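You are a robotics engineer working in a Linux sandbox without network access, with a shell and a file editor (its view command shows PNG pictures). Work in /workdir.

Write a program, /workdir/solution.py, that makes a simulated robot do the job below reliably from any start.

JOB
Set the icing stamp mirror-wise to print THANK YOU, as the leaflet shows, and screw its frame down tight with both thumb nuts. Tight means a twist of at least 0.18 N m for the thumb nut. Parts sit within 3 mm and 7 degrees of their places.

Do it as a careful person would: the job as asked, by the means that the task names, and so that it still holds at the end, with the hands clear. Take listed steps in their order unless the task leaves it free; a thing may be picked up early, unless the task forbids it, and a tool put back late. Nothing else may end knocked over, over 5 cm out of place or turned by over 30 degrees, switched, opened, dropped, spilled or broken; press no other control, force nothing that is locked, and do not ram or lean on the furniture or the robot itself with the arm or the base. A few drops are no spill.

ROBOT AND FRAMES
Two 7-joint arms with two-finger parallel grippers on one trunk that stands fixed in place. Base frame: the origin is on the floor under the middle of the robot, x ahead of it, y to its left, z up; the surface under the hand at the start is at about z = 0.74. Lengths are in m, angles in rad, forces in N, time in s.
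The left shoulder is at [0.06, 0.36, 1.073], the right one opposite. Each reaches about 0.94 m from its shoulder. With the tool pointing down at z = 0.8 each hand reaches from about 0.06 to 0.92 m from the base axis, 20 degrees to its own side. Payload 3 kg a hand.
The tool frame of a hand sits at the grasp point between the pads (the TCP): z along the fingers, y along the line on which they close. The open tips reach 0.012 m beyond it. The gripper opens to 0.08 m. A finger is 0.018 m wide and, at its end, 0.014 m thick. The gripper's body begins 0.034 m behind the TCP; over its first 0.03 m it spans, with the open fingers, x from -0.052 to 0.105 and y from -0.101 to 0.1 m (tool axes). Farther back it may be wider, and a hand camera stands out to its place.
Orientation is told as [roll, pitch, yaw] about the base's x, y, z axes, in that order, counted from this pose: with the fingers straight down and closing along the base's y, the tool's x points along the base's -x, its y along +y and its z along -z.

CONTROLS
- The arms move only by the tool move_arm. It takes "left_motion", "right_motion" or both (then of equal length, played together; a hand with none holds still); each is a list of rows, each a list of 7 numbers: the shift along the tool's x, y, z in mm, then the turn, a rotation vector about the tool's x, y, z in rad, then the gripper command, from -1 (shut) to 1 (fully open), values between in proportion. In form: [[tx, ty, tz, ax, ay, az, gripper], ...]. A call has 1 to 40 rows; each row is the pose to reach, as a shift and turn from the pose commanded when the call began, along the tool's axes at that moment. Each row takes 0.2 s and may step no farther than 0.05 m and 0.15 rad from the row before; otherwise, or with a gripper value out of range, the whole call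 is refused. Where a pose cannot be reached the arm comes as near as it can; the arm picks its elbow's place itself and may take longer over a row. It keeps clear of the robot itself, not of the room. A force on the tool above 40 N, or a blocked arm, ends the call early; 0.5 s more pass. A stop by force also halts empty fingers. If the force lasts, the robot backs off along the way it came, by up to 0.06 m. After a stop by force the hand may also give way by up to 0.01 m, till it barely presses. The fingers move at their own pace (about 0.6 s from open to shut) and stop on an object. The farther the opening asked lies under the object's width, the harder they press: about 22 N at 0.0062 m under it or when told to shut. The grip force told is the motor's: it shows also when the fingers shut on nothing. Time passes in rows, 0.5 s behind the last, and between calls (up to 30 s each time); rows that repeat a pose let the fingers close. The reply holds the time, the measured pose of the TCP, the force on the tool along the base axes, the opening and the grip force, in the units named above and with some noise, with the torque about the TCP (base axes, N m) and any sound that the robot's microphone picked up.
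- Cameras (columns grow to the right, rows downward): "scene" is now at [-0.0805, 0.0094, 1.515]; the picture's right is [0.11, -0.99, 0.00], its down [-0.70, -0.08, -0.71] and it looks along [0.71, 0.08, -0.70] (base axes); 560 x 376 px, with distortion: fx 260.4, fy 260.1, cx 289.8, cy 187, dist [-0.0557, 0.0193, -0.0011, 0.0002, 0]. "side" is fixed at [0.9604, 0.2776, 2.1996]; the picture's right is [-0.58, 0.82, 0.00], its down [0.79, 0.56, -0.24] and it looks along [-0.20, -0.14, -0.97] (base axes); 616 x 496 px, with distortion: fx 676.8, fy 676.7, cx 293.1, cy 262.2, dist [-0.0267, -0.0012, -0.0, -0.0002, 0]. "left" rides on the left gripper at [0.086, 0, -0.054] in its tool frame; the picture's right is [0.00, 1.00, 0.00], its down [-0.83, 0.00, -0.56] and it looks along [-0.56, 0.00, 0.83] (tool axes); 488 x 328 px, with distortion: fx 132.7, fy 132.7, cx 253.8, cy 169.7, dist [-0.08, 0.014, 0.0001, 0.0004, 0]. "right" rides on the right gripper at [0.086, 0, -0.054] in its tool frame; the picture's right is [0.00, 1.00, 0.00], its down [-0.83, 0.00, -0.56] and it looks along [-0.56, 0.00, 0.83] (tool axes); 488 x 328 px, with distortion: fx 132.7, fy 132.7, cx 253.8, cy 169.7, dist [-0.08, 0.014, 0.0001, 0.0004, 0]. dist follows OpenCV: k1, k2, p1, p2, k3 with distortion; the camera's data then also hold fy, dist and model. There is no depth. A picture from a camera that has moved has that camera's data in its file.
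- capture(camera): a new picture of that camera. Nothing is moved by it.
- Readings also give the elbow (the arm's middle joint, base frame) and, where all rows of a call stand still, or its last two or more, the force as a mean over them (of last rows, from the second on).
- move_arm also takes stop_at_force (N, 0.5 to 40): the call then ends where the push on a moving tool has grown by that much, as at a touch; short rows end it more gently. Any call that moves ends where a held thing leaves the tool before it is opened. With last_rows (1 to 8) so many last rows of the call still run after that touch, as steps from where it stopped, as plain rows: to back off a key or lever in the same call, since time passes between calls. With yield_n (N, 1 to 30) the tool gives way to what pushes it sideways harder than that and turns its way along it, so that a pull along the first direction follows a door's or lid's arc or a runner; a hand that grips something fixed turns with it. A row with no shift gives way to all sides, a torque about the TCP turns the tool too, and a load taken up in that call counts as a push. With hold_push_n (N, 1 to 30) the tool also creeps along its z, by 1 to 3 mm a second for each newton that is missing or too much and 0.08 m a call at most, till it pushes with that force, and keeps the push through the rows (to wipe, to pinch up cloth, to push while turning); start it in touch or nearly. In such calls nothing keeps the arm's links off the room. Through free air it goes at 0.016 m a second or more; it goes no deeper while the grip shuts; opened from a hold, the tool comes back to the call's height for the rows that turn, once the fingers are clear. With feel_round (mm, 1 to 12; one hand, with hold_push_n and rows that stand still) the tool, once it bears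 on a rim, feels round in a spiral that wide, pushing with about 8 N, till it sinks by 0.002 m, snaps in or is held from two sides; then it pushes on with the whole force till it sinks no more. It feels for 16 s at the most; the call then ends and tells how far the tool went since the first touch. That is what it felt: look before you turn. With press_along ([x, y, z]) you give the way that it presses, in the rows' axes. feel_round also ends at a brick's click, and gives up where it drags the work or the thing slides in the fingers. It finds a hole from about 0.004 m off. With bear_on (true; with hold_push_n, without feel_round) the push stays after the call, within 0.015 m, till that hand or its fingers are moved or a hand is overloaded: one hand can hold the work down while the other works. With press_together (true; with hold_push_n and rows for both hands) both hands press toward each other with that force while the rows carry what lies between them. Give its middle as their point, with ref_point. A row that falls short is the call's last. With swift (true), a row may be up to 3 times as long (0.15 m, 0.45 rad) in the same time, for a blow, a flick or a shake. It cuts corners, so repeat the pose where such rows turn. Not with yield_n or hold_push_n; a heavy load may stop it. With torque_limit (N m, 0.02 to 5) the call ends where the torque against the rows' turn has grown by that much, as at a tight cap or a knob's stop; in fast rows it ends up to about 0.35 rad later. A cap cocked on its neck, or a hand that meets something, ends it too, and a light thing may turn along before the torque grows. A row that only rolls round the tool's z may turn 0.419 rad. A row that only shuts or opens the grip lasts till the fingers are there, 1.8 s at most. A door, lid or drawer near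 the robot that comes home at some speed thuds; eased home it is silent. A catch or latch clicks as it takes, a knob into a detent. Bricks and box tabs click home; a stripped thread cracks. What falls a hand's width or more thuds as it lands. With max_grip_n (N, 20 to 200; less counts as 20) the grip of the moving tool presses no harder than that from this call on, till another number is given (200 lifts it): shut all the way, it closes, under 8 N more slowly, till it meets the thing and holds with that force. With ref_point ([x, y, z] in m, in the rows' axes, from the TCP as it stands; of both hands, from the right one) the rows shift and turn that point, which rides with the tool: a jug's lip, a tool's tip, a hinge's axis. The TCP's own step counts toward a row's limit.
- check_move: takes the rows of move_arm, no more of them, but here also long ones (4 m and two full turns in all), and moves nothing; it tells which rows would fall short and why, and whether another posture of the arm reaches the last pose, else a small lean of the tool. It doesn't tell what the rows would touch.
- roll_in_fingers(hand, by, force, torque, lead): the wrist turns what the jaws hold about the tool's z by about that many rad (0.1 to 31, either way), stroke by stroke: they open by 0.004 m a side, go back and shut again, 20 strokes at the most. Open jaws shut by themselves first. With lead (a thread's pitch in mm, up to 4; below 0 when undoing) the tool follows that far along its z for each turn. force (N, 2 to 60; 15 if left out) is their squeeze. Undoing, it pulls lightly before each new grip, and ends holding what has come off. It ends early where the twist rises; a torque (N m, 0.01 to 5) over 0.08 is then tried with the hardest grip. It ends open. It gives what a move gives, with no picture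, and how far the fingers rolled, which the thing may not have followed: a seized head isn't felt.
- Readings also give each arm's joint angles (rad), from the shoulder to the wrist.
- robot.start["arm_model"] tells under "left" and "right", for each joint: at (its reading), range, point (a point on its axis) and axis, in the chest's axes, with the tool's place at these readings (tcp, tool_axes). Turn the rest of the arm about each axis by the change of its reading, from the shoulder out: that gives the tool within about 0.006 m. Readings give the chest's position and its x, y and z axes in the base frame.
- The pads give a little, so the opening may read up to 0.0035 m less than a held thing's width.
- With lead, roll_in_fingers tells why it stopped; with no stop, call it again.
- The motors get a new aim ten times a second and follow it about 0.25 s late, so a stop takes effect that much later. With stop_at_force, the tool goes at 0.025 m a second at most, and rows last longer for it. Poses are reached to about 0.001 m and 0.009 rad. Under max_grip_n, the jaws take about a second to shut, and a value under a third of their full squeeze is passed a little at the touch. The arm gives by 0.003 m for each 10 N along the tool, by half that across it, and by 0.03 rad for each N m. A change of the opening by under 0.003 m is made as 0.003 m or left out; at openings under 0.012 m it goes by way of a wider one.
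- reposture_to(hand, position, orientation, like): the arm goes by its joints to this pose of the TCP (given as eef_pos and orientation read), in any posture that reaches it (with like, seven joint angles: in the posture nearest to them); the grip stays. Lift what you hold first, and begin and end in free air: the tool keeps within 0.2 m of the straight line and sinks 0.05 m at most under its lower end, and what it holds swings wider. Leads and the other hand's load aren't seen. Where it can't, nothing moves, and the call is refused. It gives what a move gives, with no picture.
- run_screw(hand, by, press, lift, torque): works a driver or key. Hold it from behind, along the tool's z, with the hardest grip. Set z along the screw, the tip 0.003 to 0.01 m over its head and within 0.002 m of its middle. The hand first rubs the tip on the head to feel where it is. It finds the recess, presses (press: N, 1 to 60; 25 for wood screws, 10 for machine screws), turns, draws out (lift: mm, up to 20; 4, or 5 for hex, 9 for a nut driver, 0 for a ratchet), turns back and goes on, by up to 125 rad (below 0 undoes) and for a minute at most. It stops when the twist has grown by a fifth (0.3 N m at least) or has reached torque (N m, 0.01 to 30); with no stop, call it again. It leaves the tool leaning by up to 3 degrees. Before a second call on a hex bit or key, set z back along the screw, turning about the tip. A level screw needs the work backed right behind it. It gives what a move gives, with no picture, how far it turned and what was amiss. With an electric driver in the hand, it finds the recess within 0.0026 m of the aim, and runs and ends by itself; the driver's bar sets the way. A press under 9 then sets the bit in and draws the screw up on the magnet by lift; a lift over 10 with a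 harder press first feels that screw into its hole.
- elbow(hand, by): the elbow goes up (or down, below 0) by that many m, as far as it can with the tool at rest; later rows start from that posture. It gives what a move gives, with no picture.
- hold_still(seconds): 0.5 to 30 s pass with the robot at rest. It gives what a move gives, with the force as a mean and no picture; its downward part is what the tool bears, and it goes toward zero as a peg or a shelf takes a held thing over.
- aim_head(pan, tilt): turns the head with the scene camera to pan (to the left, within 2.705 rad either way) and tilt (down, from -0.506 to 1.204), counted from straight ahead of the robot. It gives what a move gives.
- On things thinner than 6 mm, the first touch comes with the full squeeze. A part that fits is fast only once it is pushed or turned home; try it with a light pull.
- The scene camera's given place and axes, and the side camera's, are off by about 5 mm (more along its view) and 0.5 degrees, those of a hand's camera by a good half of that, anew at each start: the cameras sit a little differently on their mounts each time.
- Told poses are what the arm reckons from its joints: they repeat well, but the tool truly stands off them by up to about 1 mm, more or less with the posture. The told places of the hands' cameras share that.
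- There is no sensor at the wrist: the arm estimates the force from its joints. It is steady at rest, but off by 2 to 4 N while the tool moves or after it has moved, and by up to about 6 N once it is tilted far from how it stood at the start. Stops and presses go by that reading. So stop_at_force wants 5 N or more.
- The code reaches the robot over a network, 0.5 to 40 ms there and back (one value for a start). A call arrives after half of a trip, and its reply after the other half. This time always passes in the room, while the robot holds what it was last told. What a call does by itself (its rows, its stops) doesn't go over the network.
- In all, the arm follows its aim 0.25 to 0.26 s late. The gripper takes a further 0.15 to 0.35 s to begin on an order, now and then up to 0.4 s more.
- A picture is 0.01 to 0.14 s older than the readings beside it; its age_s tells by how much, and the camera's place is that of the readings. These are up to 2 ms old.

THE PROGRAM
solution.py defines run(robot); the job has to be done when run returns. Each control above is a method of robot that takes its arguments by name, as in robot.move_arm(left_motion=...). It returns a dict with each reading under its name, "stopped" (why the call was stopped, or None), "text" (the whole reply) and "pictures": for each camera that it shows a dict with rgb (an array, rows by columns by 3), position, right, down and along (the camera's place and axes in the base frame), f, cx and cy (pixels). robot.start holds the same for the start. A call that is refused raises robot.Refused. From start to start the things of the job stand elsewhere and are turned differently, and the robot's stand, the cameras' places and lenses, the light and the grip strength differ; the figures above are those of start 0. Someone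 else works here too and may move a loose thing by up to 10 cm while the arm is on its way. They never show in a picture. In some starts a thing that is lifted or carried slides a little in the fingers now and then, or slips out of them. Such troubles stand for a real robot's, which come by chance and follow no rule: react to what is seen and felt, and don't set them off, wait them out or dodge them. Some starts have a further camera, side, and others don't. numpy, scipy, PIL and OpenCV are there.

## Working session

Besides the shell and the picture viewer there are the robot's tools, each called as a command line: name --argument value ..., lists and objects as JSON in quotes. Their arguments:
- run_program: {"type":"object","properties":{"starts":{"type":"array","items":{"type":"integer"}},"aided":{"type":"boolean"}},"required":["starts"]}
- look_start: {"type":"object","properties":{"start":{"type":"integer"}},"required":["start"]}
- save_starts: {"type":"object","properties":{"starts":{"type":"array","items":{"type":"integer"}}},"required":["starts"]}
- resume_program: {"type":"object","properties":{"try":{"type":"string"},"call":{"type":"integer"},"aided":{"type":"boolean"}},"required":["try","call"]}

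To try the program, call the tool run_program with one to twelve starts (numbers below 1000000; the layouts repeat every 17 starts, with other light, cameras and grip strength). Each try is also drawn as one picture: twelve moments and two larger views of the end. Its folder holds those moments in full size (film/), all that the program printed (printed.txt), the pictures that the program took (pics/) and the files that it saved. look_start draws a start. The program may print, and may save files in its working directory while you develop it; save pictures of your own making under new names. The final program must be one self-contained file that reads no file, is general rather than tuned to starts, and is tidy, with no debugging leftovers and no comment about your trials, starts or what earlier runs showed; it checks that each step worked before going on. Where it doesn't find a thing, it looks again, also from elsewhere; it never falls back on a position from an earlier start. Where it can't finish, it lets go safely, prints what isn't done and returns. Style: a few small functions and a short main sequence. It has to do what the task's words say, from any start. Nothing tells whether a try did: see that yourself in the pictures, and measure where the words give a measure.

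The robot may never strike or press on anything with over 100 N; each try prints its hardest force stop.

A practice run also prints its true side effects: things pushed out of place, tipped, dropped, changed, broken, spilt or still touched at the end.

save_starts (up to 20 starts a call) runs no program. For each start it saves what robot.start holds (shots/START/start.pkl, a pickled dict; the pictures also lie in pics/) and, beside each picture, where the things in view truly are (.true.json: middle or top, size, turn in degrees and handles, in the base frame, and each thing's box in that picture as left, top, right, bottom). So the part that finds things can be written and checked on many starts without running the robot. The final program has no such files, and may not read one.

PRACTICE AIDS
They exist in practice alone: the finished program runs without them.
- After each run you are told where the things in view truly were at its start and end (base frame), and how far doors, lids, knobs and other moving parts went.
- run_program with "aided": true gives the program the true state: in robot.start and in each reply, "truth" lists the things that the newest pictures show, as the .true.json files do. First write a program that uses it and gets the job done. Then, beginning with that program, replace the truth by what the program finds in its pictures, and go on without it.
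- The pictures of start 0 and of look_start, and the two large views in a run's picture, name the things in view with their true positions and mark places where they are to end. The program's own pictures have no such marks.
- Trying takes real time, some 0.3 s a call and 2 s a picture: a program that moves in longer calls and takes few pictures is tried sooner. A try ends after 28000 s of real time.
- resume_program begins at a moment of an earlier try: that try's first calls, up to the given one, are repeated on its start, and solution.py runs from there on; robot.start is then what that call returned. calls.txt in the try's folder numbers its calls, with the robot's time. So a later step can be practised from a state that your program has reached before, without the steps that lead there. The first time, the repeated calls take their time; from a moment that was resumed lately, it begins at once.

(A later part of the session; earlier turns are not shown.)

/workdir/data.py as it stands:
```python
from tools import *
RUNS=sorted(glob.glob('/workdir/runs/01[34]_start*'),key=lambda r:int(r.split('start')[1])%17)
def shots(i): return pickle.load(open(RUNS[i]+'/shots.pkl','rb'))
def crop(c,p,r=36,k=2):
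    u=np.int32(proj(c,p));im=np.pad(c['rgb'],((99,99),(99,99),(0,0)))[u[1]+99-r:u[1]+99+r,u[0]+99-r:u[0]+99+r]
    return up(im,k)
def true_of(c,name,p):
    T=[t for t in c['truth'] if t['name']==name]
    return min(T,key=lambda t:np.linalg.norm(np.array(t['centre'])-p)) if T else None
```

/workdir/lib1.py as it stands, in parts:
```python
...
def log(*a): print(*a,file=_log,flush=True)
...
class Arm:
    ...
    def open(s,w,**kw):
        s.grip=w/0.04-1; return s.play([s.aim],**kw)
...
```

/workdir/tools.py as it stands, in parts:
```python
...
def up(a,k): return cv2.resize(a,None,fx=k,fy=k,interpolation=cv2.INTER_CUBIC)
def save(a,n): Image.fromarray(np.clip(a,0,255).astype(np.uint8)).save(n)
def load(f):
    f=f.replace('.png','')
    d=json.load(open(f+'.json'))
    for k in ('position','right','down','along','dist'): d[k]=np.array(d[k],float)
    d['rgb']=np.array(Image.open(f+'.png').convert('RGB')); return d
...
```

View /workdir/v/a.png

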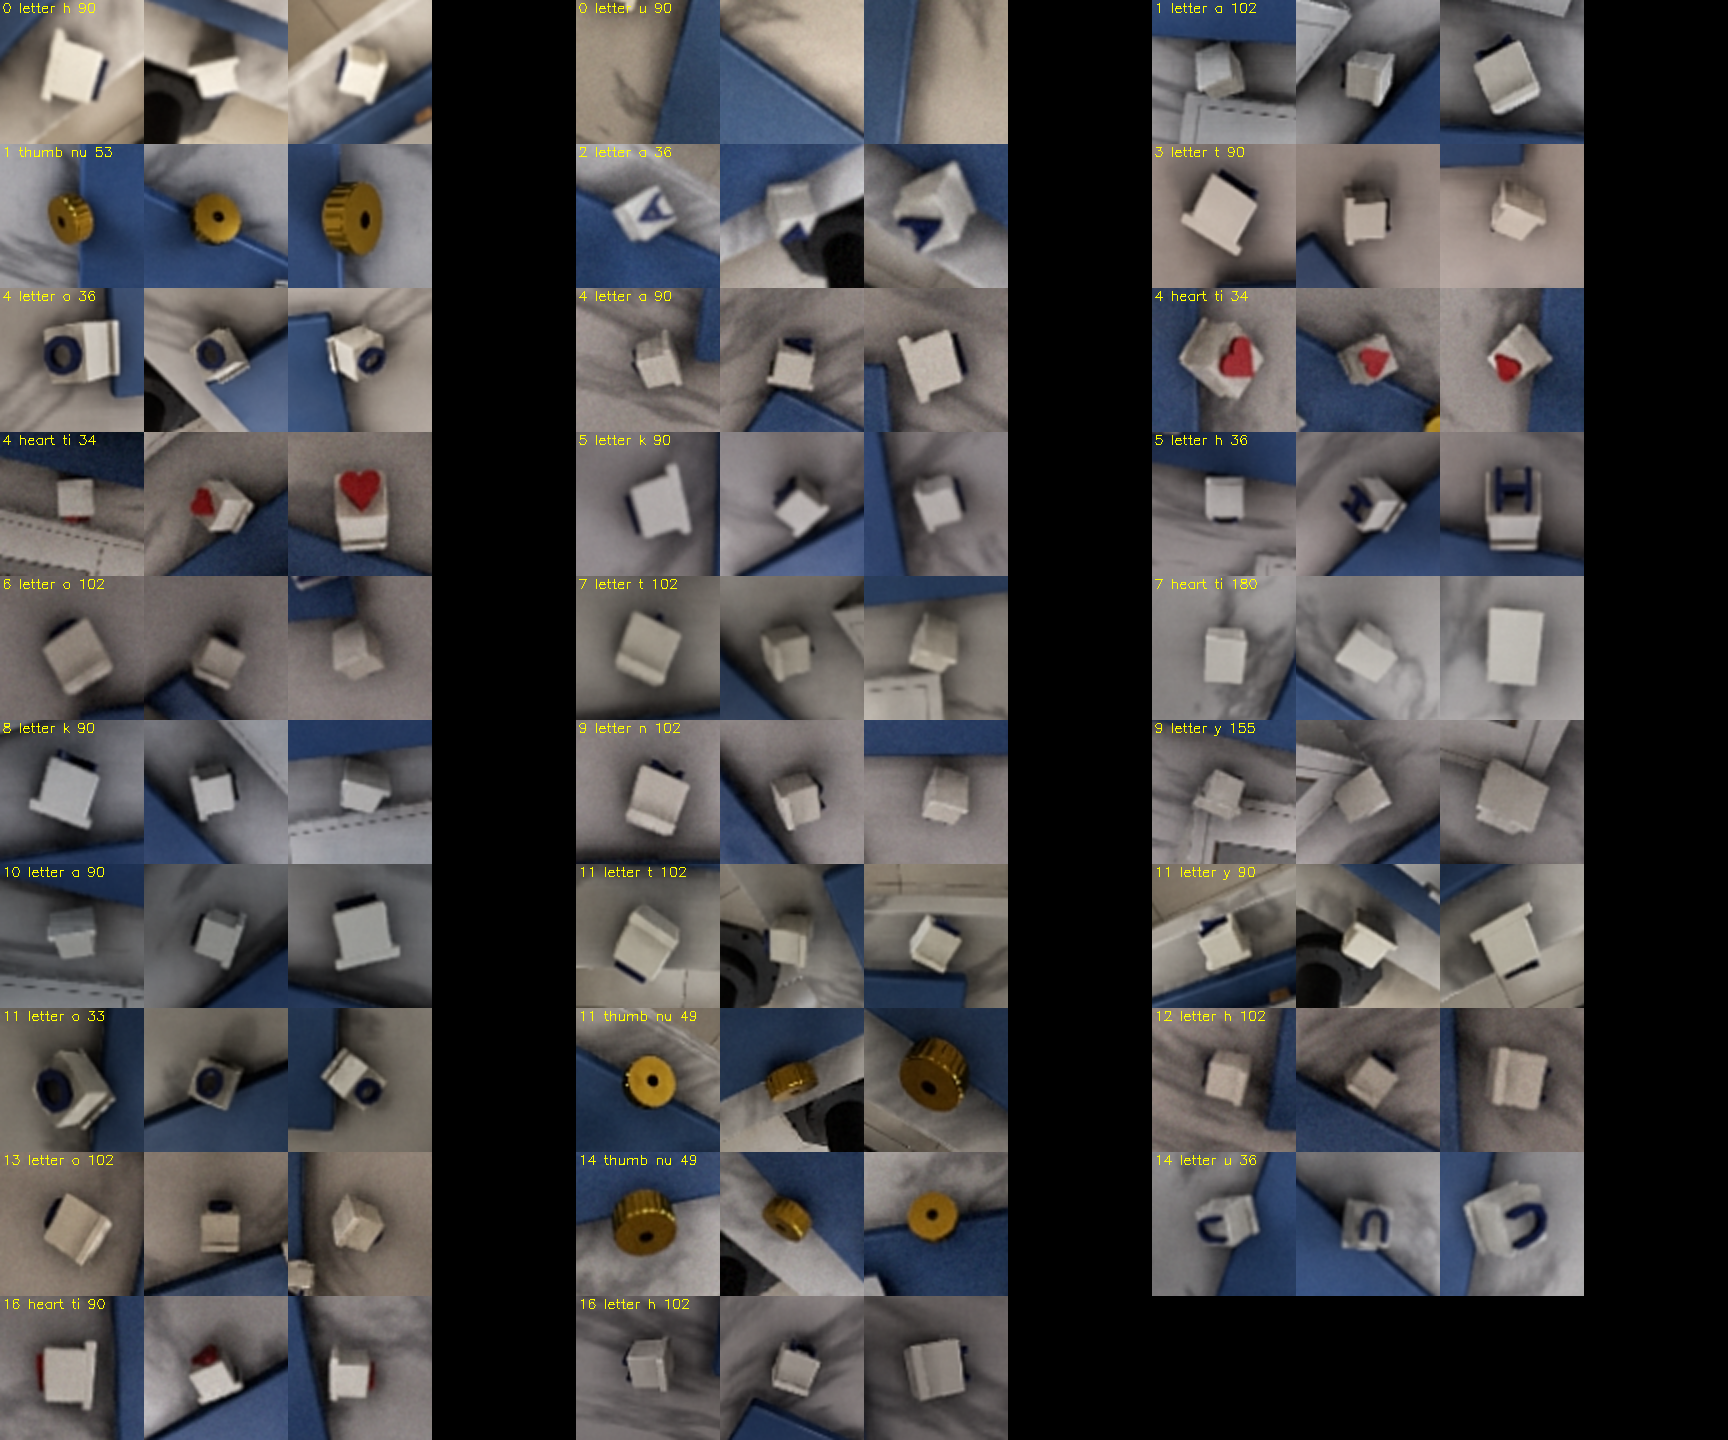

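```bash
mkdir -p /workdir/src && cd /workdir && cat > src/a_base.py <<'EOF'
"""Sets the icing stamp mirror-wise to THANK YOU and screws its frame down."""
import itertools
from collections import namedtuple

import cv2
import numpy as np
from scipy import ndimage, sparse
from scipy.spatial.transform import Rotation

MM = 0.001
UP = np.array([0.0, 0.0, 1.0])
DOWN = np.diag([-1.0, 1.0, -1.0])


# ---------------------------------------------------------------- geometry

def rot(vector):
    return Rotation.from_rotvec(vector).as_matrix()


def rotvec(matrix):
    return Rotation.from_matrix(matrix).as_rotvec()


def spin(angle):
    return rot(np.multiply.outer(angle, UP))


def unit(v):
    return v / np.maximum(np.linalg.norm(v, axis=-1, keepdims=True), 1e-12)


def wrap(angle):
    return (angle + np.pi) % (2 * np.pi) - np.pi


def swing(a, b):
    """The smallest turn, as a rotation vector, that takes direction a to b."""
    axis = np.cross(a, b)
    return unit(axis + 1e-11) * np.arctan2(np.linalg.norm(axis), np.dot(a, b))


def pose(position=(0, 0, 0), rotation=np.eye(3)):
    T = np.zeros(np.broadcast_shapes(np.shape(position)[:-1], np.shape(rotation)[:-2]) + (4, 4))
    T[..., :3, :3], T[..., :3, 3], T[..., 3, 3] = rotation, position, 1
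    return T


def step(six):
    return pose(six[:3], rot(six[3:]))


def inverse(T):
    return np.linalg.inv(T)


def carry(T, points):
    return np.asarray(points) @ np.swapaxes(T[..., :3, :3], -1, -2) + (T[..., None, :3, 3] if T.ndim > 2 else T[:3, 3])


def heading(T):
    return np.arctan2(T[1, 0], T[0, 0])


def tilt(T):
    return np.arccos(np.clip(T[2, 2], -1, 1))


def apart(A, B):
    return np.linalg.norm(A[:3, 3] - B[:3, 3])


Box = namedtuple("Box", "pose half")


def box(x, y, z):
    """A box from its spans along the three axes, in mm."""
    spans = np.array([x, y, z]) * MM
    return Box(pose(spans.mean(1)), np.ptp(spans, axis=1) / 2)


def placed(T, boxes):
    return [Box(T @ b.pose, b.half) for b in boxes]


def hidden(eye, points, boxes):
    """Which points lie behind one of the boxes, seen from the eye."""
    result = np.zeros(np.broadcast_shapes(eye.shape, points.shape)[:-1], bool)
    for T, half in boxes:
        start = (eye - T[:3, 3]) @ T[:3, :3]
        ray = (points - eye) @ T[:3, :3] + 1e-12
        middle, reach = -start / ray, (half - 0.2 * MM) / abs(ray)
        enter, leave = (middle - reach).max(-1), (middle + reach).min(-1)
        result |= (enter < leave) & (enter < 1) & (leave > 0)
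    return result
EOF
cat > src/b_shapes.py <<'EOF'


# ---------------------------------------------------------------- the things' shapes (mm)

TABLE, BOARD_TOP = 0.740, 0.752

# Mixes of red, green and blue in which a part stands out brighter than what is round it.
LIGHT, DARK, PALE = (0, 1, 0), (0, -1, 0), (1, 0, 0)
TEAL, BLUE, YELLOW = (-0.7, 1, -0.3), (-1, 0, 1), (0.5, 0.5, -1)

# Points on a part's edges, each with the normals of the two faces that meet there.
Edges = namedtuple("Edges", "colour points along first second length")
Shape = namedtuple("Shape", "parts boxes")


def oblong(half_x, half_y, x=0, y=0):
    return np.array([[-1, -1], [1, -1], [1, 1], [-1, 1]]) * [half_x, half_y] + [x, y]


def ring(radius, corners=24):
    angles = np.arange(corners) * 2 * np.pi / corners
    return radius * np.c_[np.cos(angles), np.sin(angles)]


def prism(colour, outlines, low, high, spacing, axes=(0, 1, 2)):
    """The edges of a prism. Its outlines run anticlockwise, those of its holes clockwise."""
    rows = []

    def add(a, b, first, second):
        length = np.linalg.norm(b - a)
        count = max(1, round(length / spacing))
        for k in range(count):
            rows.append([*(a + (b - a) * (k + 0.5) / count), *(b - a) / length, *first, *second, length / count])

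    for outline in outlines:
        corners = np.c_[outline, np.zeros(len(outline))]
        walls = unit(np.cross(np.roll(corners, -1, 0) - corners, UP))
        for a, b, wall, last in zip(corners, np.roll(corners, -1, 0), walls, np.roll(walls, 1, 0)):
            add(a + high * UP, b + high * UP, UP, wall)
            add(a + low * UP, b + low * UP, -UP, wall)
            if np.cross(last, wall)[2] > 0 and high - low > spacing:
                add(a + low * UP, a + high * UP, last, wall)
    rows = np.array(rows)
    points, along, first, second = (rows[:, 3 * k + np.array(axes)] for k in range(4))
    return Edges(colour, points * MM, along, first, second, rows[:, 12] * MM)


PITCH, ROW, STUD = 23, 22, 94
POCKETS = [oblong(10.5, 13.5, PITCH * i, ROW * j)[::-1] for i in range(-2, 3) for j in (-1, 1)]
WINDOWS = [oblong(56.7, 10.5, 0, ROW * j)[::-1] for j in (-1, 1)]

# The board, the block and the frame have their origin in the middle of their top face.
BOARD = Shape([prism(BLUE, [oblong(300, 165)], -12, 0, 12)], [box((-300, 300), (-165, 165), (-12, 0))])
BLOCK = Shape([prism(TEAL, [oblong(108, 49), *POCKETS], -4, 0, 4)],
              [box((-111, 111), (-52, 52), (-24, -4)), box((-108, 108), (-49, -35.5), (-4, 0)),
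               box((-108, 108), (35.5, 49), (-4, 0)),
               *(box((x - 3, x + 3), (-3, 3), (-4, 15)) for x in (-STUD, STUD))])
FRAME = Shape([prism(PALE, [oblong(108, 52), *WINDOWS], -2.5, 0, 4)],
              [box((-55, 55), (y - 1.5, y + 1.5), (-2.5, 12.5)) for y in (-50.5, 50.5)])
BLOCK_TOP, FRAME_TOP = 0.776, 0.7665
EOF
cat > src/c_see.py <<'EOF'


# ---------------------------------------------------------------- seeing

class View:
    """A picture from a hand's camera. The mount holds that camera's measured error."""

    def __init__(self, picture, mount, blinds=()):
        self.rgb = np.asarray(picture["rgb"], np.float32)
        self.told = pose(picture["position"], np.array([picture[k] for k in ("right", "down", "along")]).T)
        self.focus = picture["f"], picture.get("fy", picture["f"])
        self.centre = complex(picture["cx"], picture["cy"])
        self.lens = picture.get("dist", np.zeros(5))
        self.mount, self.blinds = mount, list(blinds)

    @property
    def pose(self):
        return self.told @ step(self.mount)

    def project(self, points):
        """Where points appear, as column + 1j * row."""
        T = self.pose
        local = (points - T[:3, 3]) @ T[:3, :3]
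        depth = np.maximum(local[..., 2], 1e-3)
        x, y = local[..., 0] / depth, local[..., 1] / depth
        k1, k2, p1, p2, k3 = self.lens
        r2 = x * x + y * y
        bend = 1 + r2 * (k1 + r2 * (k2 + r2 * k3))
        u = x * bend + 2 * p1 * x * y + p2 * (r2 + 2 * x * x)
        v = y * bend + 2 * p2 * x * y + p1 * (r2 + 2 * y * y)
        return self.focus[0] * u + 1j * self.focus[1] * v + self.centre

    def holds(self, pixels, margin=4):
        rows, columns = self.rgb.shape[:2]
        return (pixels.real > margin) & (pixels.real < columns - margin) & (pixels.imag > margin) & (pixels.imag < 0.78 * rows)

    def channel(self, colour, blur):
        return cv2.GaussianBlur(self.rgb @ np.float32(colour), (0, 0), blur)

    def plan(self, points):
        """The logarithm of the colours seen at a grid of points, and where they are in sight."""
        pixels = self.project(points)
        colours = cv2.remap(self.rgb, np.float32(pixels.real), np.float32(pixels.imag), cv2.INTER_LINEAR)
        return np.log(colours + 12), self.holds(pixels) & ~hidden(self.pose[:3, 3], points, self.blinds)


def outline(view, shape, edges, T):
    """How a part's edges should look at the pose(s) T: their pixels, their normals toward the
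    brighter side, their length in pixels (0 where out of sight) and how sure that side is."""
    eye = (carry(inverse(T), view.pose[None, :3, 3]))
    sight = unit(eye - edges.points)
    first, second = (sight * edges.first).sum(-1), (sight * edges.second).sum(-1)
    pixels = view.project(carry(T, edges.points))
    tangent = (view.project(carry(T, edges.points + edges.along * MM)) - pixels) / MM
    normal = 1j * tangent / (abs(tangent) + 1e-9)
    across = np.cross(edges.along, sight)
    inward = -np.sign((across * (edges.first + edges.second)).sum(-1))
    rise_1, rise_2 = T[..., 2, :3] @ edges.first.T, T[..., 2, :3] @ edges.second.T
    crease = np.minimum(first, second) > 0
    shade = np.sign((across * (edges.first - edges.second)).sum(-1)) * (rise_1 - rise_2)
    side = np.where(crease, shade, inward)
    sure = np.where(crease, np.minimum(abs(shade), 1), 1)
    seen = (np.maximum(first, second) > 0.05) & view.holds(pixels) & ~hidden(eye, edges.points, shape.boxes)
    seen &= ~crease | ((edges.colour == LIGHT) & (np.minimum(first, second) > 0.25))
    return pixels, normal * np.where(side < 0, -1, 1), abs(tangent) * edges.length * seen, sure


def find_edges(view, shape, T, radius, others):
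    """Searches across each edge of a shape for the step in the picture."""
    found = []
    for edges in shape.parts:
        pixels, normal, length, sure = outline(view, shape, edges, T)
        keep = (length > 0) & ~hidden(view.pose[:3, 3], carry(T, edges.points), view.blinds + others)
        offsets = np.arange(-radius - 0.75, radius + 0.8, 0.25)
        probes = pixels[keep, None, None] + normal[keep, None, None] * (offsets[:, None] + 1j * np.arange(-1, 2))
        profile = ndimage.map_coordinates(view.channel(edges.colour, 0.6), [probes.imag, probes.real],
                                          order=1, mode="nearest").mean(-1)
        slope = profile[:, 4:] - profile[:, :-4]
        slope = np.where(sure[keep, None] < 0.4, abs(slope), slope)
        peak = (slope[:, 1:-1] > slope[:, :-2]) & (slope[:, 1:-1] >= slope[:, 2:])
        merit = np.where(peak, slope[:, 1:-1], 0) * np.exp(-(offsets[3:-3] / radius) ** 2)
        best, index = merit.argmax(1), np.arange(len(merit))
        a, b, c = (slope[index, best + k] for k in range(3))
        shift = offsets[3:-3][best] + 0.125 * np.clip((a - c) / np.minimum(a - 2 * b + c, -1e-6), -1, 1)
        weight = (merit.max(1) > 0) * b * b / (b * b + 25) * np.minimum(length[keep], 3) / 3
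        found.append((edges.points[keep], pixels[keep] + shift * normal[keep], normal[keep], weight))
    return [np.concatenate(column) for column in zip(*found)]


def solve(residuals, weights, scale, slack):
    """A robust least-squares step. The slack tells how far each unknown is likely to be off."""
    base = residuals(np.zeros(len(slack)))
    jacobian = np.array([(residuals(0.01 * row) - base) / 0.01 for row in np.diag(slack)]).T
    change = np.zeros(len(slack))
    for _ in range(6):
        weight = weights / (1 + ((base + jacobian @ change) / scale) ** 2)
        change = -np.linalg.solve(jacobian.T @ (jacobian * weight[:, None]) + np.eye(len(slack)),
                                  jacobian.T @ (weight * base))
    return change * slack


FREE = np.array([0.01, 0.01, 0.01, 0.3, 0.3, 0.3])
FLAT = FREE * [1, 1, 0, 0, 0, 1]
MOUNT = np.array([0.002, 0.002, 0.002, 0.004, 0.004, 0.004])


def refine(views, shape, T, slack=FREE, others=(), radii=(4, 3, 2, 1.5), mount=None):
    """Fits a shape's pose to the edges in the views, and with it a camera's mount if one is given."""
    for radius in radii:
        matches = [find_edges(view, shape, T, radius, list(others)) for view in views]
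        before = None if mount is None else mount.copy()

        def residuals(change):
            if mount is not None:
                mount[:] = before + change[6:]
            moved = T @ step(change[:6])
            return np.concatenate([((view.project(carry(moved, points)) - pixels) / normal).real
                                   for view, (points, pixels, normal, _) in zip(views, matches)])

        change = solve(residuals, np.concatenate([match[3] for match in matches]), radius / 4,
                       slack if mount is None else np.r_[slack, MOUNT])
        residuals(change)
        T = T @ step(change[:6])
    return T


def plane(x_span, y_span, z, cell):
    x, y = np.meshgrid(np.arange(*x_span, cell), np.arange(*y_span, cell), indexing="ij")
    return np.stack([x, y, np.full_like(x, z)], -1)


def spot_slab(views, colour, half, z):
    """Roughly where an oblong of a colour lies, with its long side across the robot."""
    cell = 4 * MM
    grid = plane((0.4, 1.0), (-0.56, 0.6), z, cell)
    plans = [view.plan(grid) for view in views]
    seen = sum(sight for _, sight in plans)
    tint = sum((colours @ colour) * sight for colours, sight in plans) / np.maximum(seen, 1)
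    tint = np.float32(np.where(seen, tint, np.median(tint[seen > 0])))
    extent = np.hypot(*half) + 0.02
    offsets = plane((-extent, extent), (-extent, extent), 0, cell)
    best = -np.inf, None
    for yaw in np.radians(np.arange(-135, -44, 2.5)):
        outside = (abs(offsets @ spin(yaw))[..., :2] - half).max(-1)
        inner, outer = (outside < 0) & (outside > -0.016), (outside > 0) & (outside < 0.012)
        match = cv2.filter2D(tint, -1, np.float32(inner / inner.sum() - outer / outer.sum()))
        cell_index = np.unravel_index(match.argmax(), match.shape)
        if match[cell_index] > best[0]:
            best = match[cell_index], pose(grid[cell_index], spin(yaw))
    return best
EOF
cat > dev.py <<'EOF'
import glob,pickle,time,sys
for f in sorted(glob.glob('/workdir/src/[a-c]_*.py')): exec(compile(open(f).read(),f,'exec'))
from data import shots,RUNS,crop,true_of,save,grid,up
np.set_printoptions(suppress=True,linewidth=200,precision=2)
def views_of(i,mounts=None):
    S=shots(i);M=mounts or {'left':np.zeros(6),'right':np.zeros(6)}
    for c in S: c['view']=View(c,M[c['hand']])
    return S,M
def tpose(t,z=None): return pose([*t['centre'][:2],t['centre'][2] if z is None else z],spin(np.radians(t['yaw'])))
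def tfind(S,name): return [t for c in S for t in c['truth'] if name in t['name']][0]
def draw(v,shape,T,p=None,r=36,k=4):
    im=up(v.rgb,k).clip(0,255).astype(np.uint8).copy()
    for e in shape.parts:
        px,n,l,s=outline(v,shape,e,T)
        for q,nn,ss in zip(px[l>0],n[l>0],s[l>0]):
            a=(q+0.5+0.5j)*k-0.5-0.5j;b=a+nn*k*ss
            cv2.line(im,(int(a.real*16),int(a.imag*16)),(int(b.real*16),int(b.imag*16)),(0,255,0),1,cv2.LINE_AA,4)
            cv2.circle(im,(int(a.real*16),int(a.imag*16)),16,(255,0,0),-1,cv2.LINE_AA,4)
    if r is None: return im
    u=v.project(np.array(T[:3,3] if p is None else p));x,y=int(np.clip(u.real,0,488)),int(np.clip(u.imag,0,328))
    return np.pad(im,((r*k,r*k),(r*k,r*k),(0,0)))[y*k:(y+2*r)*k,x*k:(x+2*r)*k].copy()
EOF
cat > t1.py <<'EOF'
from dev import *
MO={}
for i in range(17):
    S,M=views_of(i);t0=time.time()
    st=pickle.load(open(f'shots/{i}/start.pkl','rb'))
    V=[View(st['pictures'][h],np.zeros(6)) for h in ('left','right')]
    o=[]
    for name,col,half,z in (('board',BLUE,(0.3,0.165),0.752),('block',TEAL,(0.108,0.049),0.776),('stamp frame',(1,0.5,-1),(0.108,0.052),0.7665)):
        sc,T=spot_slab(V,col,half,z);t=tfind(S,name);o+=[sc,*((T[:2,3]-t['centre'][:2])*1e3),np.degrees(wrap(2*(heading(T)-np.radians(t['yaw'])))/2)]
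    print(i,np.round(o,1),round(time.time()-t0,1))
    for h in M:
        V=[c['view'] for c in S if c['tag']=='block' and c['hand']==h];t=tfind(S,'block')
        T=refine(V,BLOCK,tpose(t,0.776),FLAT,radii=(8,6,4,3,2,1.5,1.5),mount=M[h])
        E=np.array([(refine([v],BLOCK,T,FREE,radii=(2,1.5))[:3,3]-T[:3,3])*1e3 for v in V])
        print('   ',h[0],len(V),np.round(M[h]*1e3,1),np.round((T[:2,3]-t['centre'][:2])*1e3,1),abs(E).max(0))
    MO[i]=M
pickle.dump(MO,open('mounts.pkl','wb'))
S,M=views_of(3,MO[3]);V=[c['view'] for c in S if c['tag']=='block' and c['hand']=='left']
T=refine(V,BLOCK,tpose(tfind(S,'block'),0.776),FLAT)
save(grid([draw(v,BLOCK,T,r=None,k=3)[:620,300:1200] for v in V],2),'v/a.png')
EOF
python3 t1.py
```

```text
0 [ 0.3 -5.  -1.  -0.5  0.2 -3.  -1.   2.5  0.7 -2.   1.  -0.5] 0.6
    l 4 [ 0.4  1.1 -0.9  0.3 -4.8 17.2] [-0.4  0.2] [0.17 0.32 1.44]
    r 3 [-1.3  0.9 -1.3  0.9  4.3 -4.1] [-0.3  1.2] [0.3  0.57 0.87]
1 [ 0.4 -5.  -5.   0.   0.3 -5.  -5.   2.5  0.7 -2.  -1.   0. ] 0.4
    l 3 [-0.2  2.  -0.2  0.7 -0.4  6.3] [-1.1 -0.4] [0.64 0.25 0.3 ]
    r 4 [  3.5  -2.   -0.3 -10.  -10.7  23.4] [-0.3 -0. ] [0.18 0.18 0.48]
2 [ 0.4 -4.  -1.   0.5  0.3 -4.   1.   0.5  0.8 -1.   1.   0.5] 0.4
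    l 4 [ 1.   1.  -2.8 -3.9 -3.6 -6.1] [ 0.1 -0.3] [0.09 0.13 0.3 ]
    r 3 [ 2.   1.4 -0.2 -1.8 -2.   5.2] [-0.3 -0.4] [0.31 0.29 0.42]
3 [ 0.4 -5.  -1.   0.   0.2 -1.  -1.  -2.5  0.7 -2.  -1.   0. ] 0.4
    l 4 [ 0.   1.2  4.4 -2.   3.4  1.7] [-0.4  0. ] [0.09 0.2  0.59]
    r 3 [ 2.7  2.  -0.   0.4  8.2 -2.4] [-0.   0.6] [0.06 0.17 0.32]
4 [ 0.4 -7.   0.  -1.   0.3 -7.  -1.   1.5  0.8 -4.  -3.   1.5] 0.5
    l 3 [  1.2   3.6  -2.1  -3.9 -15.4  24.5] [ 0.3 -0.2] [0.12 0.46 0.53]
    r 3 [ -3.7   2.1  -3.3  -2.3  25.  -35.9] [-0.4  1. ] [0.05 1.66 0.56]
5 [ 0.4 -3.  -1.   0.5  0.3 -3.   1.   0.5  0.7  0.   2.   0.5] 0.5
    l 3 [ -3.    1.6  -4.2  -4.4   6.1 -10.6] [-1.2 -0.1] [0.1  0.3  0.36]
    r 3 [ 0.3 -0.4 -0.5 -3.9 -0.6  2.6] [-0.3  0.3] [0.09 0.15 0.57]
6 [ 0.4 -2.   0.   0.5  0.2  2.  -2.   0.5  0.7  1.  -1.   0.5] 0.6
    l 3 [  1.   -3.3   1.3  -5.  -10.6   5.5] [-0.6 -1.1] [0.05 0.29 0.4 ]
    r 4 [-1.3 -2.1  1.2  3.3  7.4 -4. ] [-0.7 -0.2] [0.17 0.22 0.19]
7 [ 0.5 -2.  -3.   0.   0.3  2.  -3.  -2.5  0.7  1.   1.   0. ] 0.5
    l 4 [  1.5   0.3   0.8  -0.8   7.8 -13.6] [-1.  -0.8] [0.17 0.22 0.16]
    r 3 [ 0.6 -0.4  0.6 -0.7  2.3 -1.1] [-0.2  0.3] [0.2  0.26 0.32]
8 [ 0.5 -3.   0.   1.   0.3 -3.   1.  -1.5  0.7  0.   2.   1. ] 0.6
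    l 4 [-0.2  2.1 -0.5 -3.4  8.  -1.6] [0.4 0.4] [0.15 0.19 0.48]
    r 3 [ 0.3 -1.2  1.  -8.5 -0.5 -0. ] [ 1.1 -0.5] [0.06 0.09 0.19]
9 [ 0.5 -2.   1.   0.   0.3  2.   1.   0.   0.8  1.   1.   0. ] 0.5
    l 4 [-2.8 -2.  -1.4  5.   0.3 -8.8] [0.7 0.4] [0.06 0.14 0.44]
    r 3 [ 1.8  0.2 -7.9 -4.   7.1 -0.3] [0.1 0.6] [0.19 0.31 0.18]
10 [ 0.4 -3.  -2.  -0.5  0.3 -1.  -2.   0.5  0.7  0.  -1.  -0.5] 0.4
    l 4 [ 3.1 -0.8  1.8 -2.9  1.8 -4.1] [-0.5  0.1] [0.19 0.23 0.37]
    r 3 [ 0.6  1.5  1.9  0.6 -6.8  2.9] [0.  0.7] [0.11 0.14 0.37]
11 [ 0.4 -2.   1.   1.   0.3 -2.  -2.  -1.5  0.7  1.   3.   1. ] 0.4
    l 4 [  0.7  -0.8  -3.6  -0.1  12.5 -18.1] [-1.   0.3] [0.11 0.26 0.45]
    r 3 [ 0.6 -1.4  2.8 -6.5  2.2 -0.8] [-0.3  0.5] [0.06 0.11 0.11]
12 [ 0.4 -2.   0.   0.   0.3 -2.   0.   1.   0.7  1.   1.   0. ] 0.4
    l 4 [ -1.1   1.4  -5.3  -5.6 -10.5  12.7] [ 0.3 -1.6] [0.4  0.94 0.57]
    r 3 [ 1.1  3.6 -2.8 -0.7 -4.9  5.3] [-0.4 -0.7] [0.16 0.33 0.1 ]
13 [ 0.4 -6.  -4.   0.   0.3 -6.   0.  -2.5  0.8  1.   1.   0. ] 0.4
    l 4 [ 0.5  0.9 -5.2 -3.5 -5.2 16.7] [ 0.  -0.5] [0.24 0.22 0.41]
    r 3 [-0.9  4.  -1.5  0.5  6.3 -5.7] [-0.4  1.1] [0.24 0.39 0.15]
14 [ 0.4 -3.  -2.  -1.5  0.3 -3.   0.  -1.5  0.8  0.   0.   1. ] 0.5
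    l 4 [ 3.   2.9 -2.6 -1.1 -6.8 14.5] [-0.7  1.1] [0.45 0.3  0.89]
    r 3 [-0.1  0.6  1.2 -0.2  2.2  1. ] [0.3 1.1] [0.27 0.29 0.76]
15 [ 0.4 -5.  -3.  -1.   0.3 -5.  -1.   1.5  0.8 -2.  -1.  -1. ] 0.5
    l 3 [ 1.2  0.   2.3 -7.5  5.3 -9.8] [-0.6  0.2] [0.04 0.12 0.29]
    r 3 [ 0.1  0.2 -2.9 -5.4 -3.5  6.2] [-0.2  0. ] [0.11 0.15 0.26]
16 [ 0.4 -7.  -2.  -0.5  0.2 -3.  -4.  -0.5  0.7  0.  -5.  -0.5] 0.6
    l 3 [ 4.1 -2.1 -3.  -5.8 -0.9  3.4] [ 0.1 -0.8] [0.04 0.11 0.18]
    r 4 [ 0.   2.6 -2.2 -6.7  3.8  1. ] [-1.4 -1.1] [0.17 0.25 0.5 ]
```

View /workdir/v/a.png

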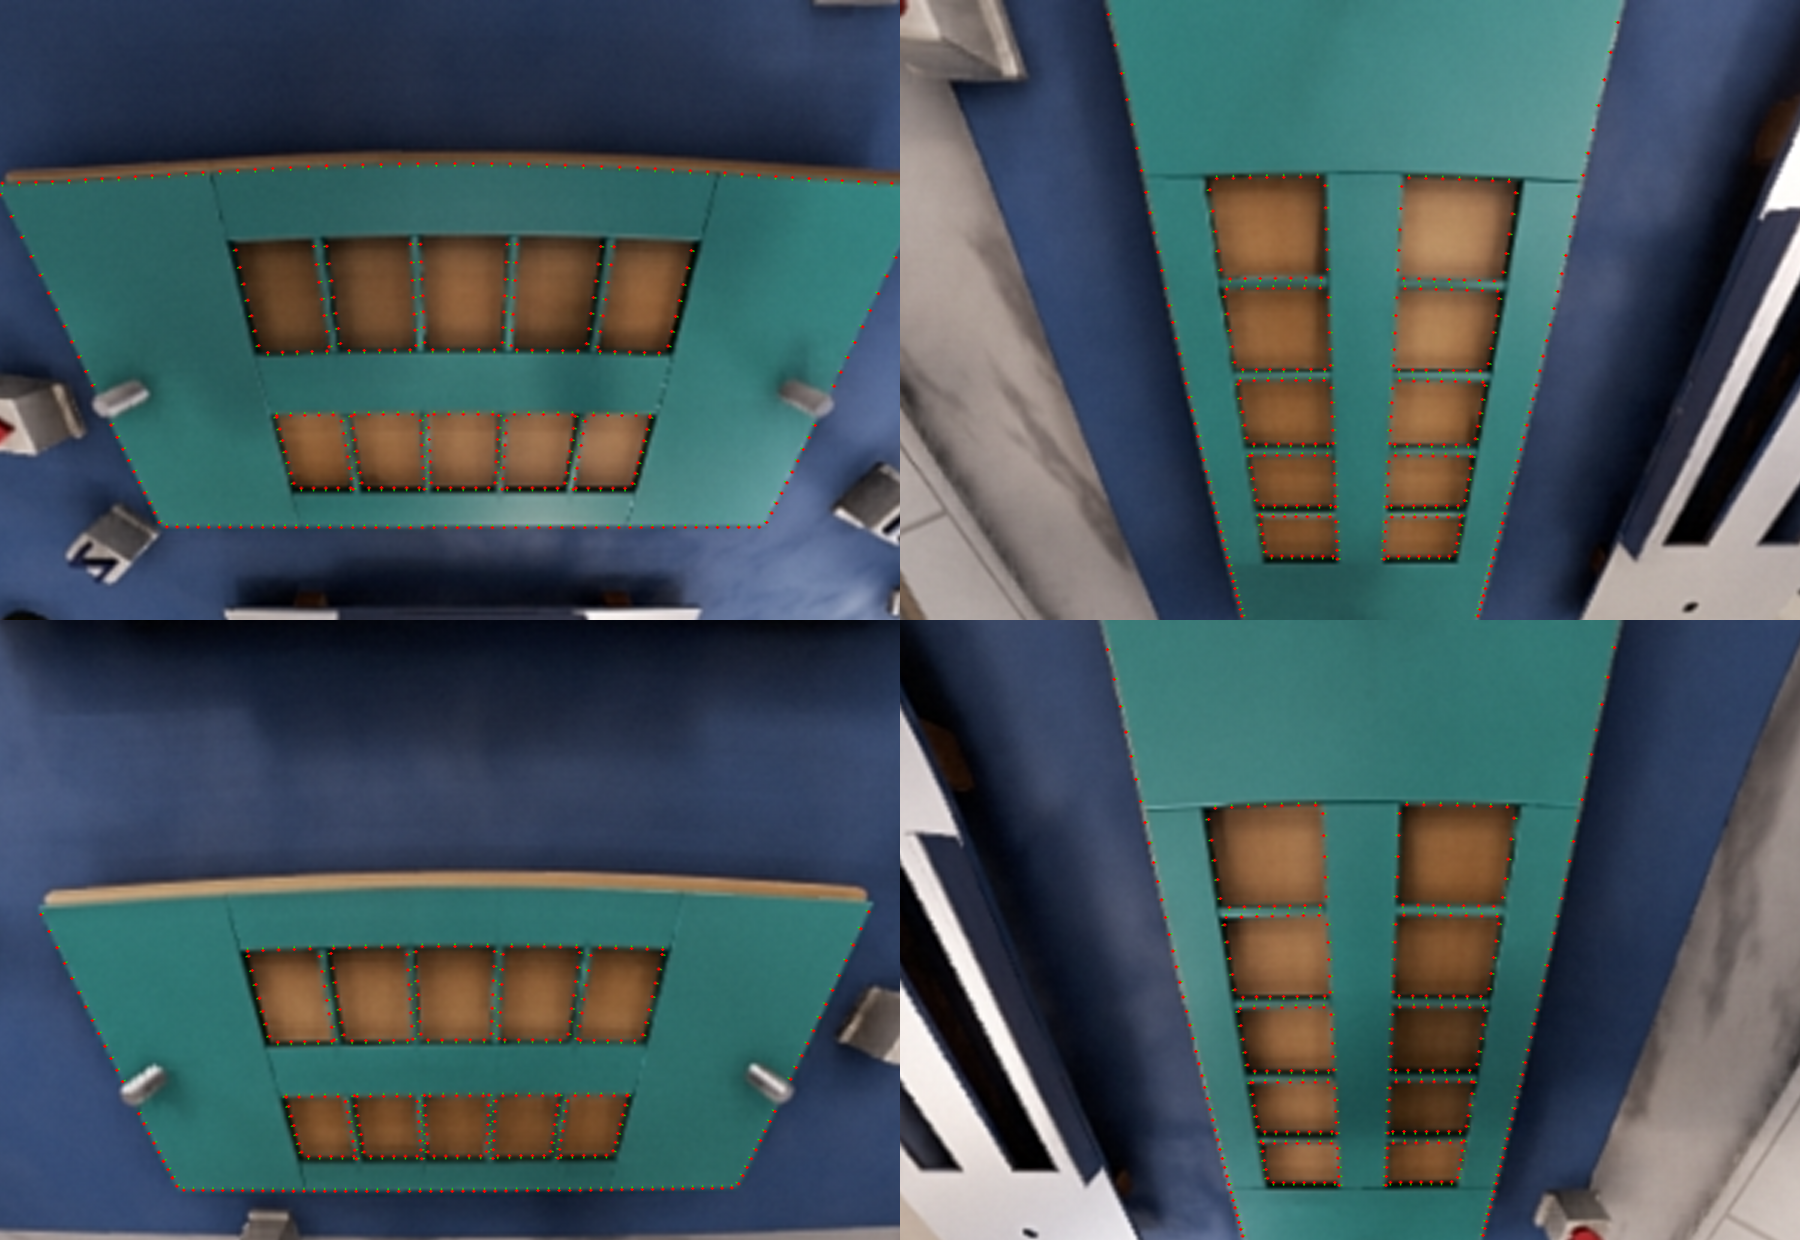

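```bash
cd /workdir && python3 - <<'EOF'
s=open('src/c_see.py').read()
a=s.index('FREE = ');b=s.index('def plane(')
s=s[:a]+'''FREE = np.array([0.01, 0.01, 0.01, 0.3, 0.3, 0.3])
FLAT = FREE * [1, 1, 0, 0, 0, 1]


def refine(views, shape, T, slack=FREE, others=(), radii=(4, 3, 2, 1.5)):
    """Fits a shape's pose to the edges in the views."""
    for radius in radii:
        matches = [find_edges(view, shape, T, radius, list(others)) for view in views]

        def residuals(change):
            moved = T @ step(change)
            return np.concatenate([((view.project(carry(moved, points)) - pixels) / normal).real
                                   for view, (points, pixels, normal, _) in zip(views, matches)])

        T = T @ step(solve(residuals, np.concatenate([match[3] for match in matches]), radius / 4, slack))
    return T


def mount_error(views, poses):
    """How a camera truly sits on its hand, from the poses that the block seems to have in its views."""
    relative = [inverse(view.pose) @ T for view, T in zip(views, poses)]
    level = pose([*poses[0][:2, 3], BLOCK_TOP], spin(heading(poses[0])))

    def residuals(change):
        errors = [inverse(level @ step(change[6:])) @ view.told @ step(change[:6]) @ T
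                  for view, T in zip(views, relative)]
        return np.concatenate([np.r_[E[:3, 3] / (0.4 * MM), rotvec(E[:3, :3]) / 0.002] for E in errors])

    return solve(residuals, 1, 3, np.r_[[2.5 * MM] * 3, [0.004] * 3, FLAT])[:6]


'''+s[b:]
open('src/c_see.py','w').write(s)
EOF
cat > t1.py <<'EOF'
from dev import *
MO={};RES={};EE=[]
for i in range(17):
    S,M=views_of(i);t=tfind(S,'block');o=[]
    for h in M:
        V=[c['view'] for c in S if c['tag']=='block' and c['hand']==h]
        P=[refine([v],BLOCK,tpose(t,0.776),FREE,radii=(8,6,4,3,2,1.5,1.5)) for v in V]
        for v,T in zip(V,P):
            pts,px,n,w=find_edges(v,BLOCK,T,1.5,[]);r=((px-v.project(carry(T,pts)))/n).real
            for k,m in (('pocket',(abs(pts[:,0])<0.06)&(abs(pts[:,1])<0.04)),('outer',(abs(pts[:,0])>0.06)|(abs(pts[:,1])>0.04))):
                for z in (0,-0.004):
                    for ax in (0,1):
                        e=BLOCK.parts[0];al=np.array([e.along[np.argmin(abs(e.points-p).sum(1))][ax] for p in pts])
                        mm=m&(abs(pts[:,2]-z)<1e-4)&(abs(al)>0.5)&(w>0.1);RES.setdefault((k,z,ax),[]).extend(r[mm])
        C=[inverse(v.pose)@T for v,T in zip(V,P)]
        M[h][:]=mount_error(V,P);P=[v.pose@c for v,c in zip(V,C)]
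        E=np.array([np.r_[(T[:3,3]-[*t['centre'][:2],0.776])*1e3,T[:2,2]*1e3,wrap(heading(T)-heading(P[0]))*1e3] for T in P]);EE.extend(E-E.mean(0))
        o+=[np.round(M[h]*1e3,1),np.round(E.mean(0)[:2],1)]
    print(i,*o);MO[i]=M
pickle.dump(MO,open('mounts.pkl','wb'))
print(np.std(EE,0),np.abs(EE).max(0))
for k,r in RES.items(): print(k,len(r),np.percentile(r,[10,50,90]))
EOF
python3 t1.py
```

```text
0 [ 0.2  0.9 -1.3 -2.4  0.9  1.1] [-0.3  0.2] [-1.7  1.  -1.6  0.   5.   3.3] [-0.3  1.1]
1 [-0.6  1.8 -0.5  0.4  2.8  4.4] [-0.9 -0.3] [ 2.2 -1.6 -0.5 -6.8  4.   2.8] [-0.3  0.1]
2 [ 0.7  1.1 -2.9 -3.6 -2.7 -2. ] [ 0.1 -0.3] [ 1.2  1.4 -0.2 -2.4  3.7  2. ] [-0.3 -0.2]
3 [ 0.1  1.2  4.2 -2.6  2.6  1.9] [-0.5 -0.1] [ 2.9  1.8 -0.1 -0.9  5.9  1.5] [0.  0.5]
4 [-0.3  3.6 -2.3 -3.3  1.1  2. ] [0.3 0.1] [-1.8  1.9 -3.8 -3.1  2.1  0.5] [-0.3  1. ]
5 [-1.9  1.8 -4.1 -3.4 -3.1 -2. ] [-1.2 -0.3] [ 0.1 -0.2 -0.6 -2.8  1.9  0.3] [-0.3  0.3]
6 [ 0.6 -3.   1.1 -2.6 -5.5 -3. ] [-0.6 -1. ] [-0.9 -2.1  1.1  3.1  2.7  2. ] [-0.7 -0.2]
7 [ 1.6  0.3  0.8 -1.1  2.3  1. ] [-1.  -0.8] [ 0.5 -0.4  0.6 -1.1  2.2  0.6] [-0.1  0.5]
8 [ 0.1  2.3 -0.7 -1.5  4.1  2.8] [0.3 0.4] [ 0.1 -1.2  1.  -9.   1.1 -0.7] [ 1.1 -0.4]
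9 [-2.6 -1.9 -1.6  5.9 -3.5 -2. ] [0.7 0.3] [ 2.3  0.6 -7.9 -1.4  3.2  1.2] [0.1 0.7]
10 [ 3.4 -0.7  1.9 -2.7 -1.  -1.2] [-0.5  0.1] [ 0.   1.5  1.9  0.8 -1.6 -0.9] [0.1 0.9]
11 [ 1.5 -0.9 -3.7 -0.9  1.5  0.4] [-1.1  0.2] [ 0.9 -1.3  2.7 -5.9  0.6 -0.7] [-0.3  0.4]
12 [-1.4  2.3 -5.6 -0.  -4.1 -2.1] [ 0.3 -1.4] [ 0.4  3.2 -2.8 -3.8  1.5  0.4] [-0.3 -0.5]
13 [-0.1  0.9 -5.3 -3.5  2.9  2.4] [-0.  -0.4] [-0.8  3.8 -1.6 -1.3  4.2 -0.4] [-0.3  1. ]
14 [ 2.2  3.4 -2.9  1.9  2.5  1.8] [-0.7  1.1] [-0.2  0.   1.  -5.3  3.7 -4. ] [0.2 1.1]
15 [ 1.5  0.2  2.2 -6.2  0.4 -0.3] [-0.6  0.1] [-0.5  0.4 -2.9 -4.8  1.8  0.8] [-0.2  0.1]
16 [ 4.1 -1.9 -3.  -4.9 -0.6  0.3] [ 0.1 -0.8] [ 0.1  3.2 -2.4 -2.6  2.7  1.8] [-1.3 -1. ]
[0.16 0.24 0.29 2.6  1.48 1.54] [0.55 1.26 1.07 6.47 3.47 4.09]
('pocket', 0, 0) 5100 [-0.19  0.2   0.67]
('pocket', 0, 1) 6608 [-0.68 -0.27  0.15]
('pocket', -0.004, 0) 5686 [0.28 0.84 1.33]
('pocket', -0.004, 1) 8660 [-0.41  0.26  1.27]
('outer', 0, 0) 10256 [-0.15  0.13  0.41]
('outer', 0, 1) 4036 [-0.13  0.1   0.39]
('outer', -0.004, 0) 1584 [-0.17  0.13  0.44]Traceback (most recent call last):
  File "/workdir/t1.py", line 22, in <module>
    for k,r in RES.items(): print(k,len(r),np.percentile(r,[10,50,90]))
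                                           ~~~~~~~~~~~~~^^^^^^^^^^^^^^
    return _quantile_unchecked(
        a, q, axis, out, overwrite_input, method, keepdims, weights)
    return _ureduce(a,
                    func=_quantile_ureduce_func,
    ...<5 lines>...
                    overwrite_input=overwrite_input,
                    method=method)
    r = func(a, **kwargs)
    result = _quantile(arr,
                       quantiles=q,
    ...<2 lines>...
                       out=out,
                       weights=wgt)
    slices_having_nans = np.isnan(arr[-1, ...])
                                  ~~~^^^^^^^^^
IndexError: index -1 is out of bounds for axis 0 with size 0
```

```bash
cd /workdir && python3 - <<'EOF'
s=open('src/b_shapes.py').read()
s=s.replace("[prism(TEAL, [oblong(108, 49), *POCKETS], -4, 0, 4)]","[prism(TEAL, [oblong(108, 49)], -4, 0, 4), prism(TEAL, POCKETS, -0.01, 0, 5)]")
open('src/b_shapes.py','w').write(s)
s=open('t1.py').read()
s=s.replace("for z in (0,-0.004):","for z in (0,-1e-5,-0.004):").replace("<1e-4)","<1e-6)").replace("e=BLOCK.parts[0]","e=BLOCK.parts[k=='pocket']").replace("print(k,len(r),np.percentile(r,[10,50,90]))","len(r) and print(k,len(r),np.percentile(r,[10,50,90]))").replace("print(i,*o);","")
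open('t1.py','w').write(s)
EOF
python3 t1.py
```

```text
[0.18 0.24 0.32 4.53 1.41 1.57] [ 0.77  1.2   1.09 13.77  3.55  4.82]
('pocket', 0, 0) 4040 [-0.27  0.05  0.47]
('pocket', 0, 1) 4739 [-0.89 -0.44 -0.05]
('pocket', -1e-05, 0) 4682 [-1.16 -0.5  -0.03]
('pocket', -1e-05, 1) 6198 [-1.35 -0.77 -0.14]
('outer', 0, 0) 10257 [-0.25 -0.    0.25]
('outer', 0, 1) 4037 [-0.43 -0.16  0.06]
('outer', -0.004, 0) 1534 [-0.12  0.2   0.49]
```

```bash
cd /workdir && sed -i 's/prism(TEAL, POCKETS, -0.01, 0, 5)/prism(TEAL, POCKETS, -10, 0, 4)/' src/b_shapes.py && python3 t1.py && cp src/b_shapes.py /tmp/b.py && sed -i 's/^POCKETS = .*/POCKETS = [oblong(56.5, 13.5, 0, ROW * j)[::-1] for j in (-1, 1)]/' src/b_shapes.py && python3 t1.py
```

```text
[0.18 0.27 0.33 2.54 1.34 1.54] [0.58 1.4  0.98 6.34 3.78 4.17]
('pocket', 0, 0) 5125 [-0.22  0.13  0.55]
('pocket', 0, 1) 6613 [-0.71 -0.29  0.16]
('outer', 0, 0) 10261 [-0.19  0.04  0.29]
('outer', 0, 1) 4036 [-0.23 -0.02  0.21]
('outer', -0.004, 0) 1564 [-0.13  0.2   0.52]
[0.22 0.35 0.34 2.96 1.41 1.62] [0.82 1.91 0.98 7.53 3.56 4.37]
('pocket', 0, 0) 5712 [-0.23  0.12  0.52]
('pocket', 0, 1) 156 [-0.28  0.06  0.39]
('outer', 0, 0) 10265 [-0.21  0.01  0.25]
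('outer', 0, 1) 4036 [-0.29 -0.07  0.15]
('outer', -0.004, 0) 1559 [-0.13  0.21  0.54]
```

```bash
cd /workdir && cp /tmp/b.py src/b_shapes.py && python3 t1.py >/dev/null && cat >> src/b_shapes.py <<'EOF'

# A tile has its origin in the middle of its body, z toward the letter and y toward the letter's top.
TILE_SECTION = np.array([[-13, -10], [13, -10], [13, -6], [10, -6], [10, 10], [-10, 10], [-10, -6], [-13, -6]])
TILE = Shape([prism(LIGHT, [TILE_SECTION], -10, 10, 2.5, axes=(2, 0, 1))],
             [box((-10, 10), (-10, 10), (-10, 10)), box((-10, 10), (-13, 13), (-10, -6))])
EOF
cat > t2.py <<'EOF'
from dev import *
MO=pickle.load(open('mounts.pkl','rb'));G={};RES={};out=[]
for i in range(17):
    S,M=views_of(i,MO[i]);g={}
    for c in S:
        if isinstance(c['tag'],tuple) and 'tile' in c['tag'][0]: g.setdefault(c['tag'],[]).append(c)
    for k,C in g.items():
        ts=[true_of(c,*k) for c in C]
        if any(t is None or t['tilt'] or tuple(t['centre'])!=k[1] for t in ts): continue
        t=ts[0];V=[c['view'] for c in C];T0=tpose(t,0.762 if t['centre'][2]>0.76 else 0.75)
        T=refine(V,TILE,T0,FLAT,radii=(3,2,1.5,1.5))
        if t['centre'][2]>0.76:
            e=TILE.parts[0]
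            for v in V:
                px0,nn,l,sure=outline(v,TILE,e,T);pts,px,n,w=find_edges(v,TILE,T,2,[]);r=((px-px0[l>0])/n).real
                for p,rr,ww,su in zip(pts,r,w,sure[l>0]):
                    if ww>0.2: RES.setdefault((*[int(round(a)) if round(a,3) in (6,10,13) else 0 for a in abs(p[:2])*1e3],int(round(p[2]*1e3)) if round(p[2]*1e3,3) in (-10,-6,10) else 0),[]).append(rr)
        v=min(V,key=lambda v:np.linalg.norm(v.pose[:2,3]-T[:2,3]))
        gr=plane((-0.013,0.013),(-0.013,0.013),0.0135,0.0001)
        if v.rgb is not None and i not in (0,5,6,10): G.setdefault(k[0],[]).append(np.exp(v.plan(carry(T,gr))[0])-12)
        if len(out)<12 and i in (1,3): out+=[draw(v,TILE,T,r=30) for v in V]
for k in sorted(RES): print(k,len(RES[k]),np.percentile(RES[k],[25,50,75]))
print({k:len(v) for k,v in G.items()})
ims={k:np.median([a/a[40:220,40:220].mean() for a in v],0)*110 for k,v in G.items()};pickle.dump(ims,open('glyphs.pkl','wb'))
def gridded(a):
    a=np.ascontiguousarray(up(np.rot90(a).astype(np.float32),1.5).clip(0,255).astype(np.uint8))
    for m in range(-10,11,5):
        q=int(195+m*15);cv2.line(a,(q,0),(q,390),(0,200,0));cv2.line(a,(0,q),(390,q),(0,200,0))
    return a
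save(np.vstack([grid([gridded(a) for k,a in sorted(ims.items())],5)[:,:1920],grid(out[:8],8)]),'v/a.png')
EOF
python3 t2.py
```

```text
(0, 10, 10) 2582 [-0.78 -0.27  0.1 ]
(0, 13, -10) 858 [-0.2   0.08  0.54]
(0, 13, -6) 2021 [-0.75 -0.09  0.28]
(10, 0, -10) 1209 [-0.26  0.01  0.27]
(10, 0, -6) 420 [-0.86 -0.27  0.11]
(10, 0, 10) 2647 [-0.44 -0.12  0.14]
(10, 10, 0) 1643 [-0.27  0.08  0.4 ]
(10, 13, 0) 477 [0.05 0.34 0.67]
{'letter n tile': 5, 'heart tile': 12, 'letter k tile': 8, 'letter u tile': 10, 'letter h tile': 6, 'letter o tile': 3, 'letter y tile': 6, 'letter a tile': 6, 'letter t tile': 4}
```

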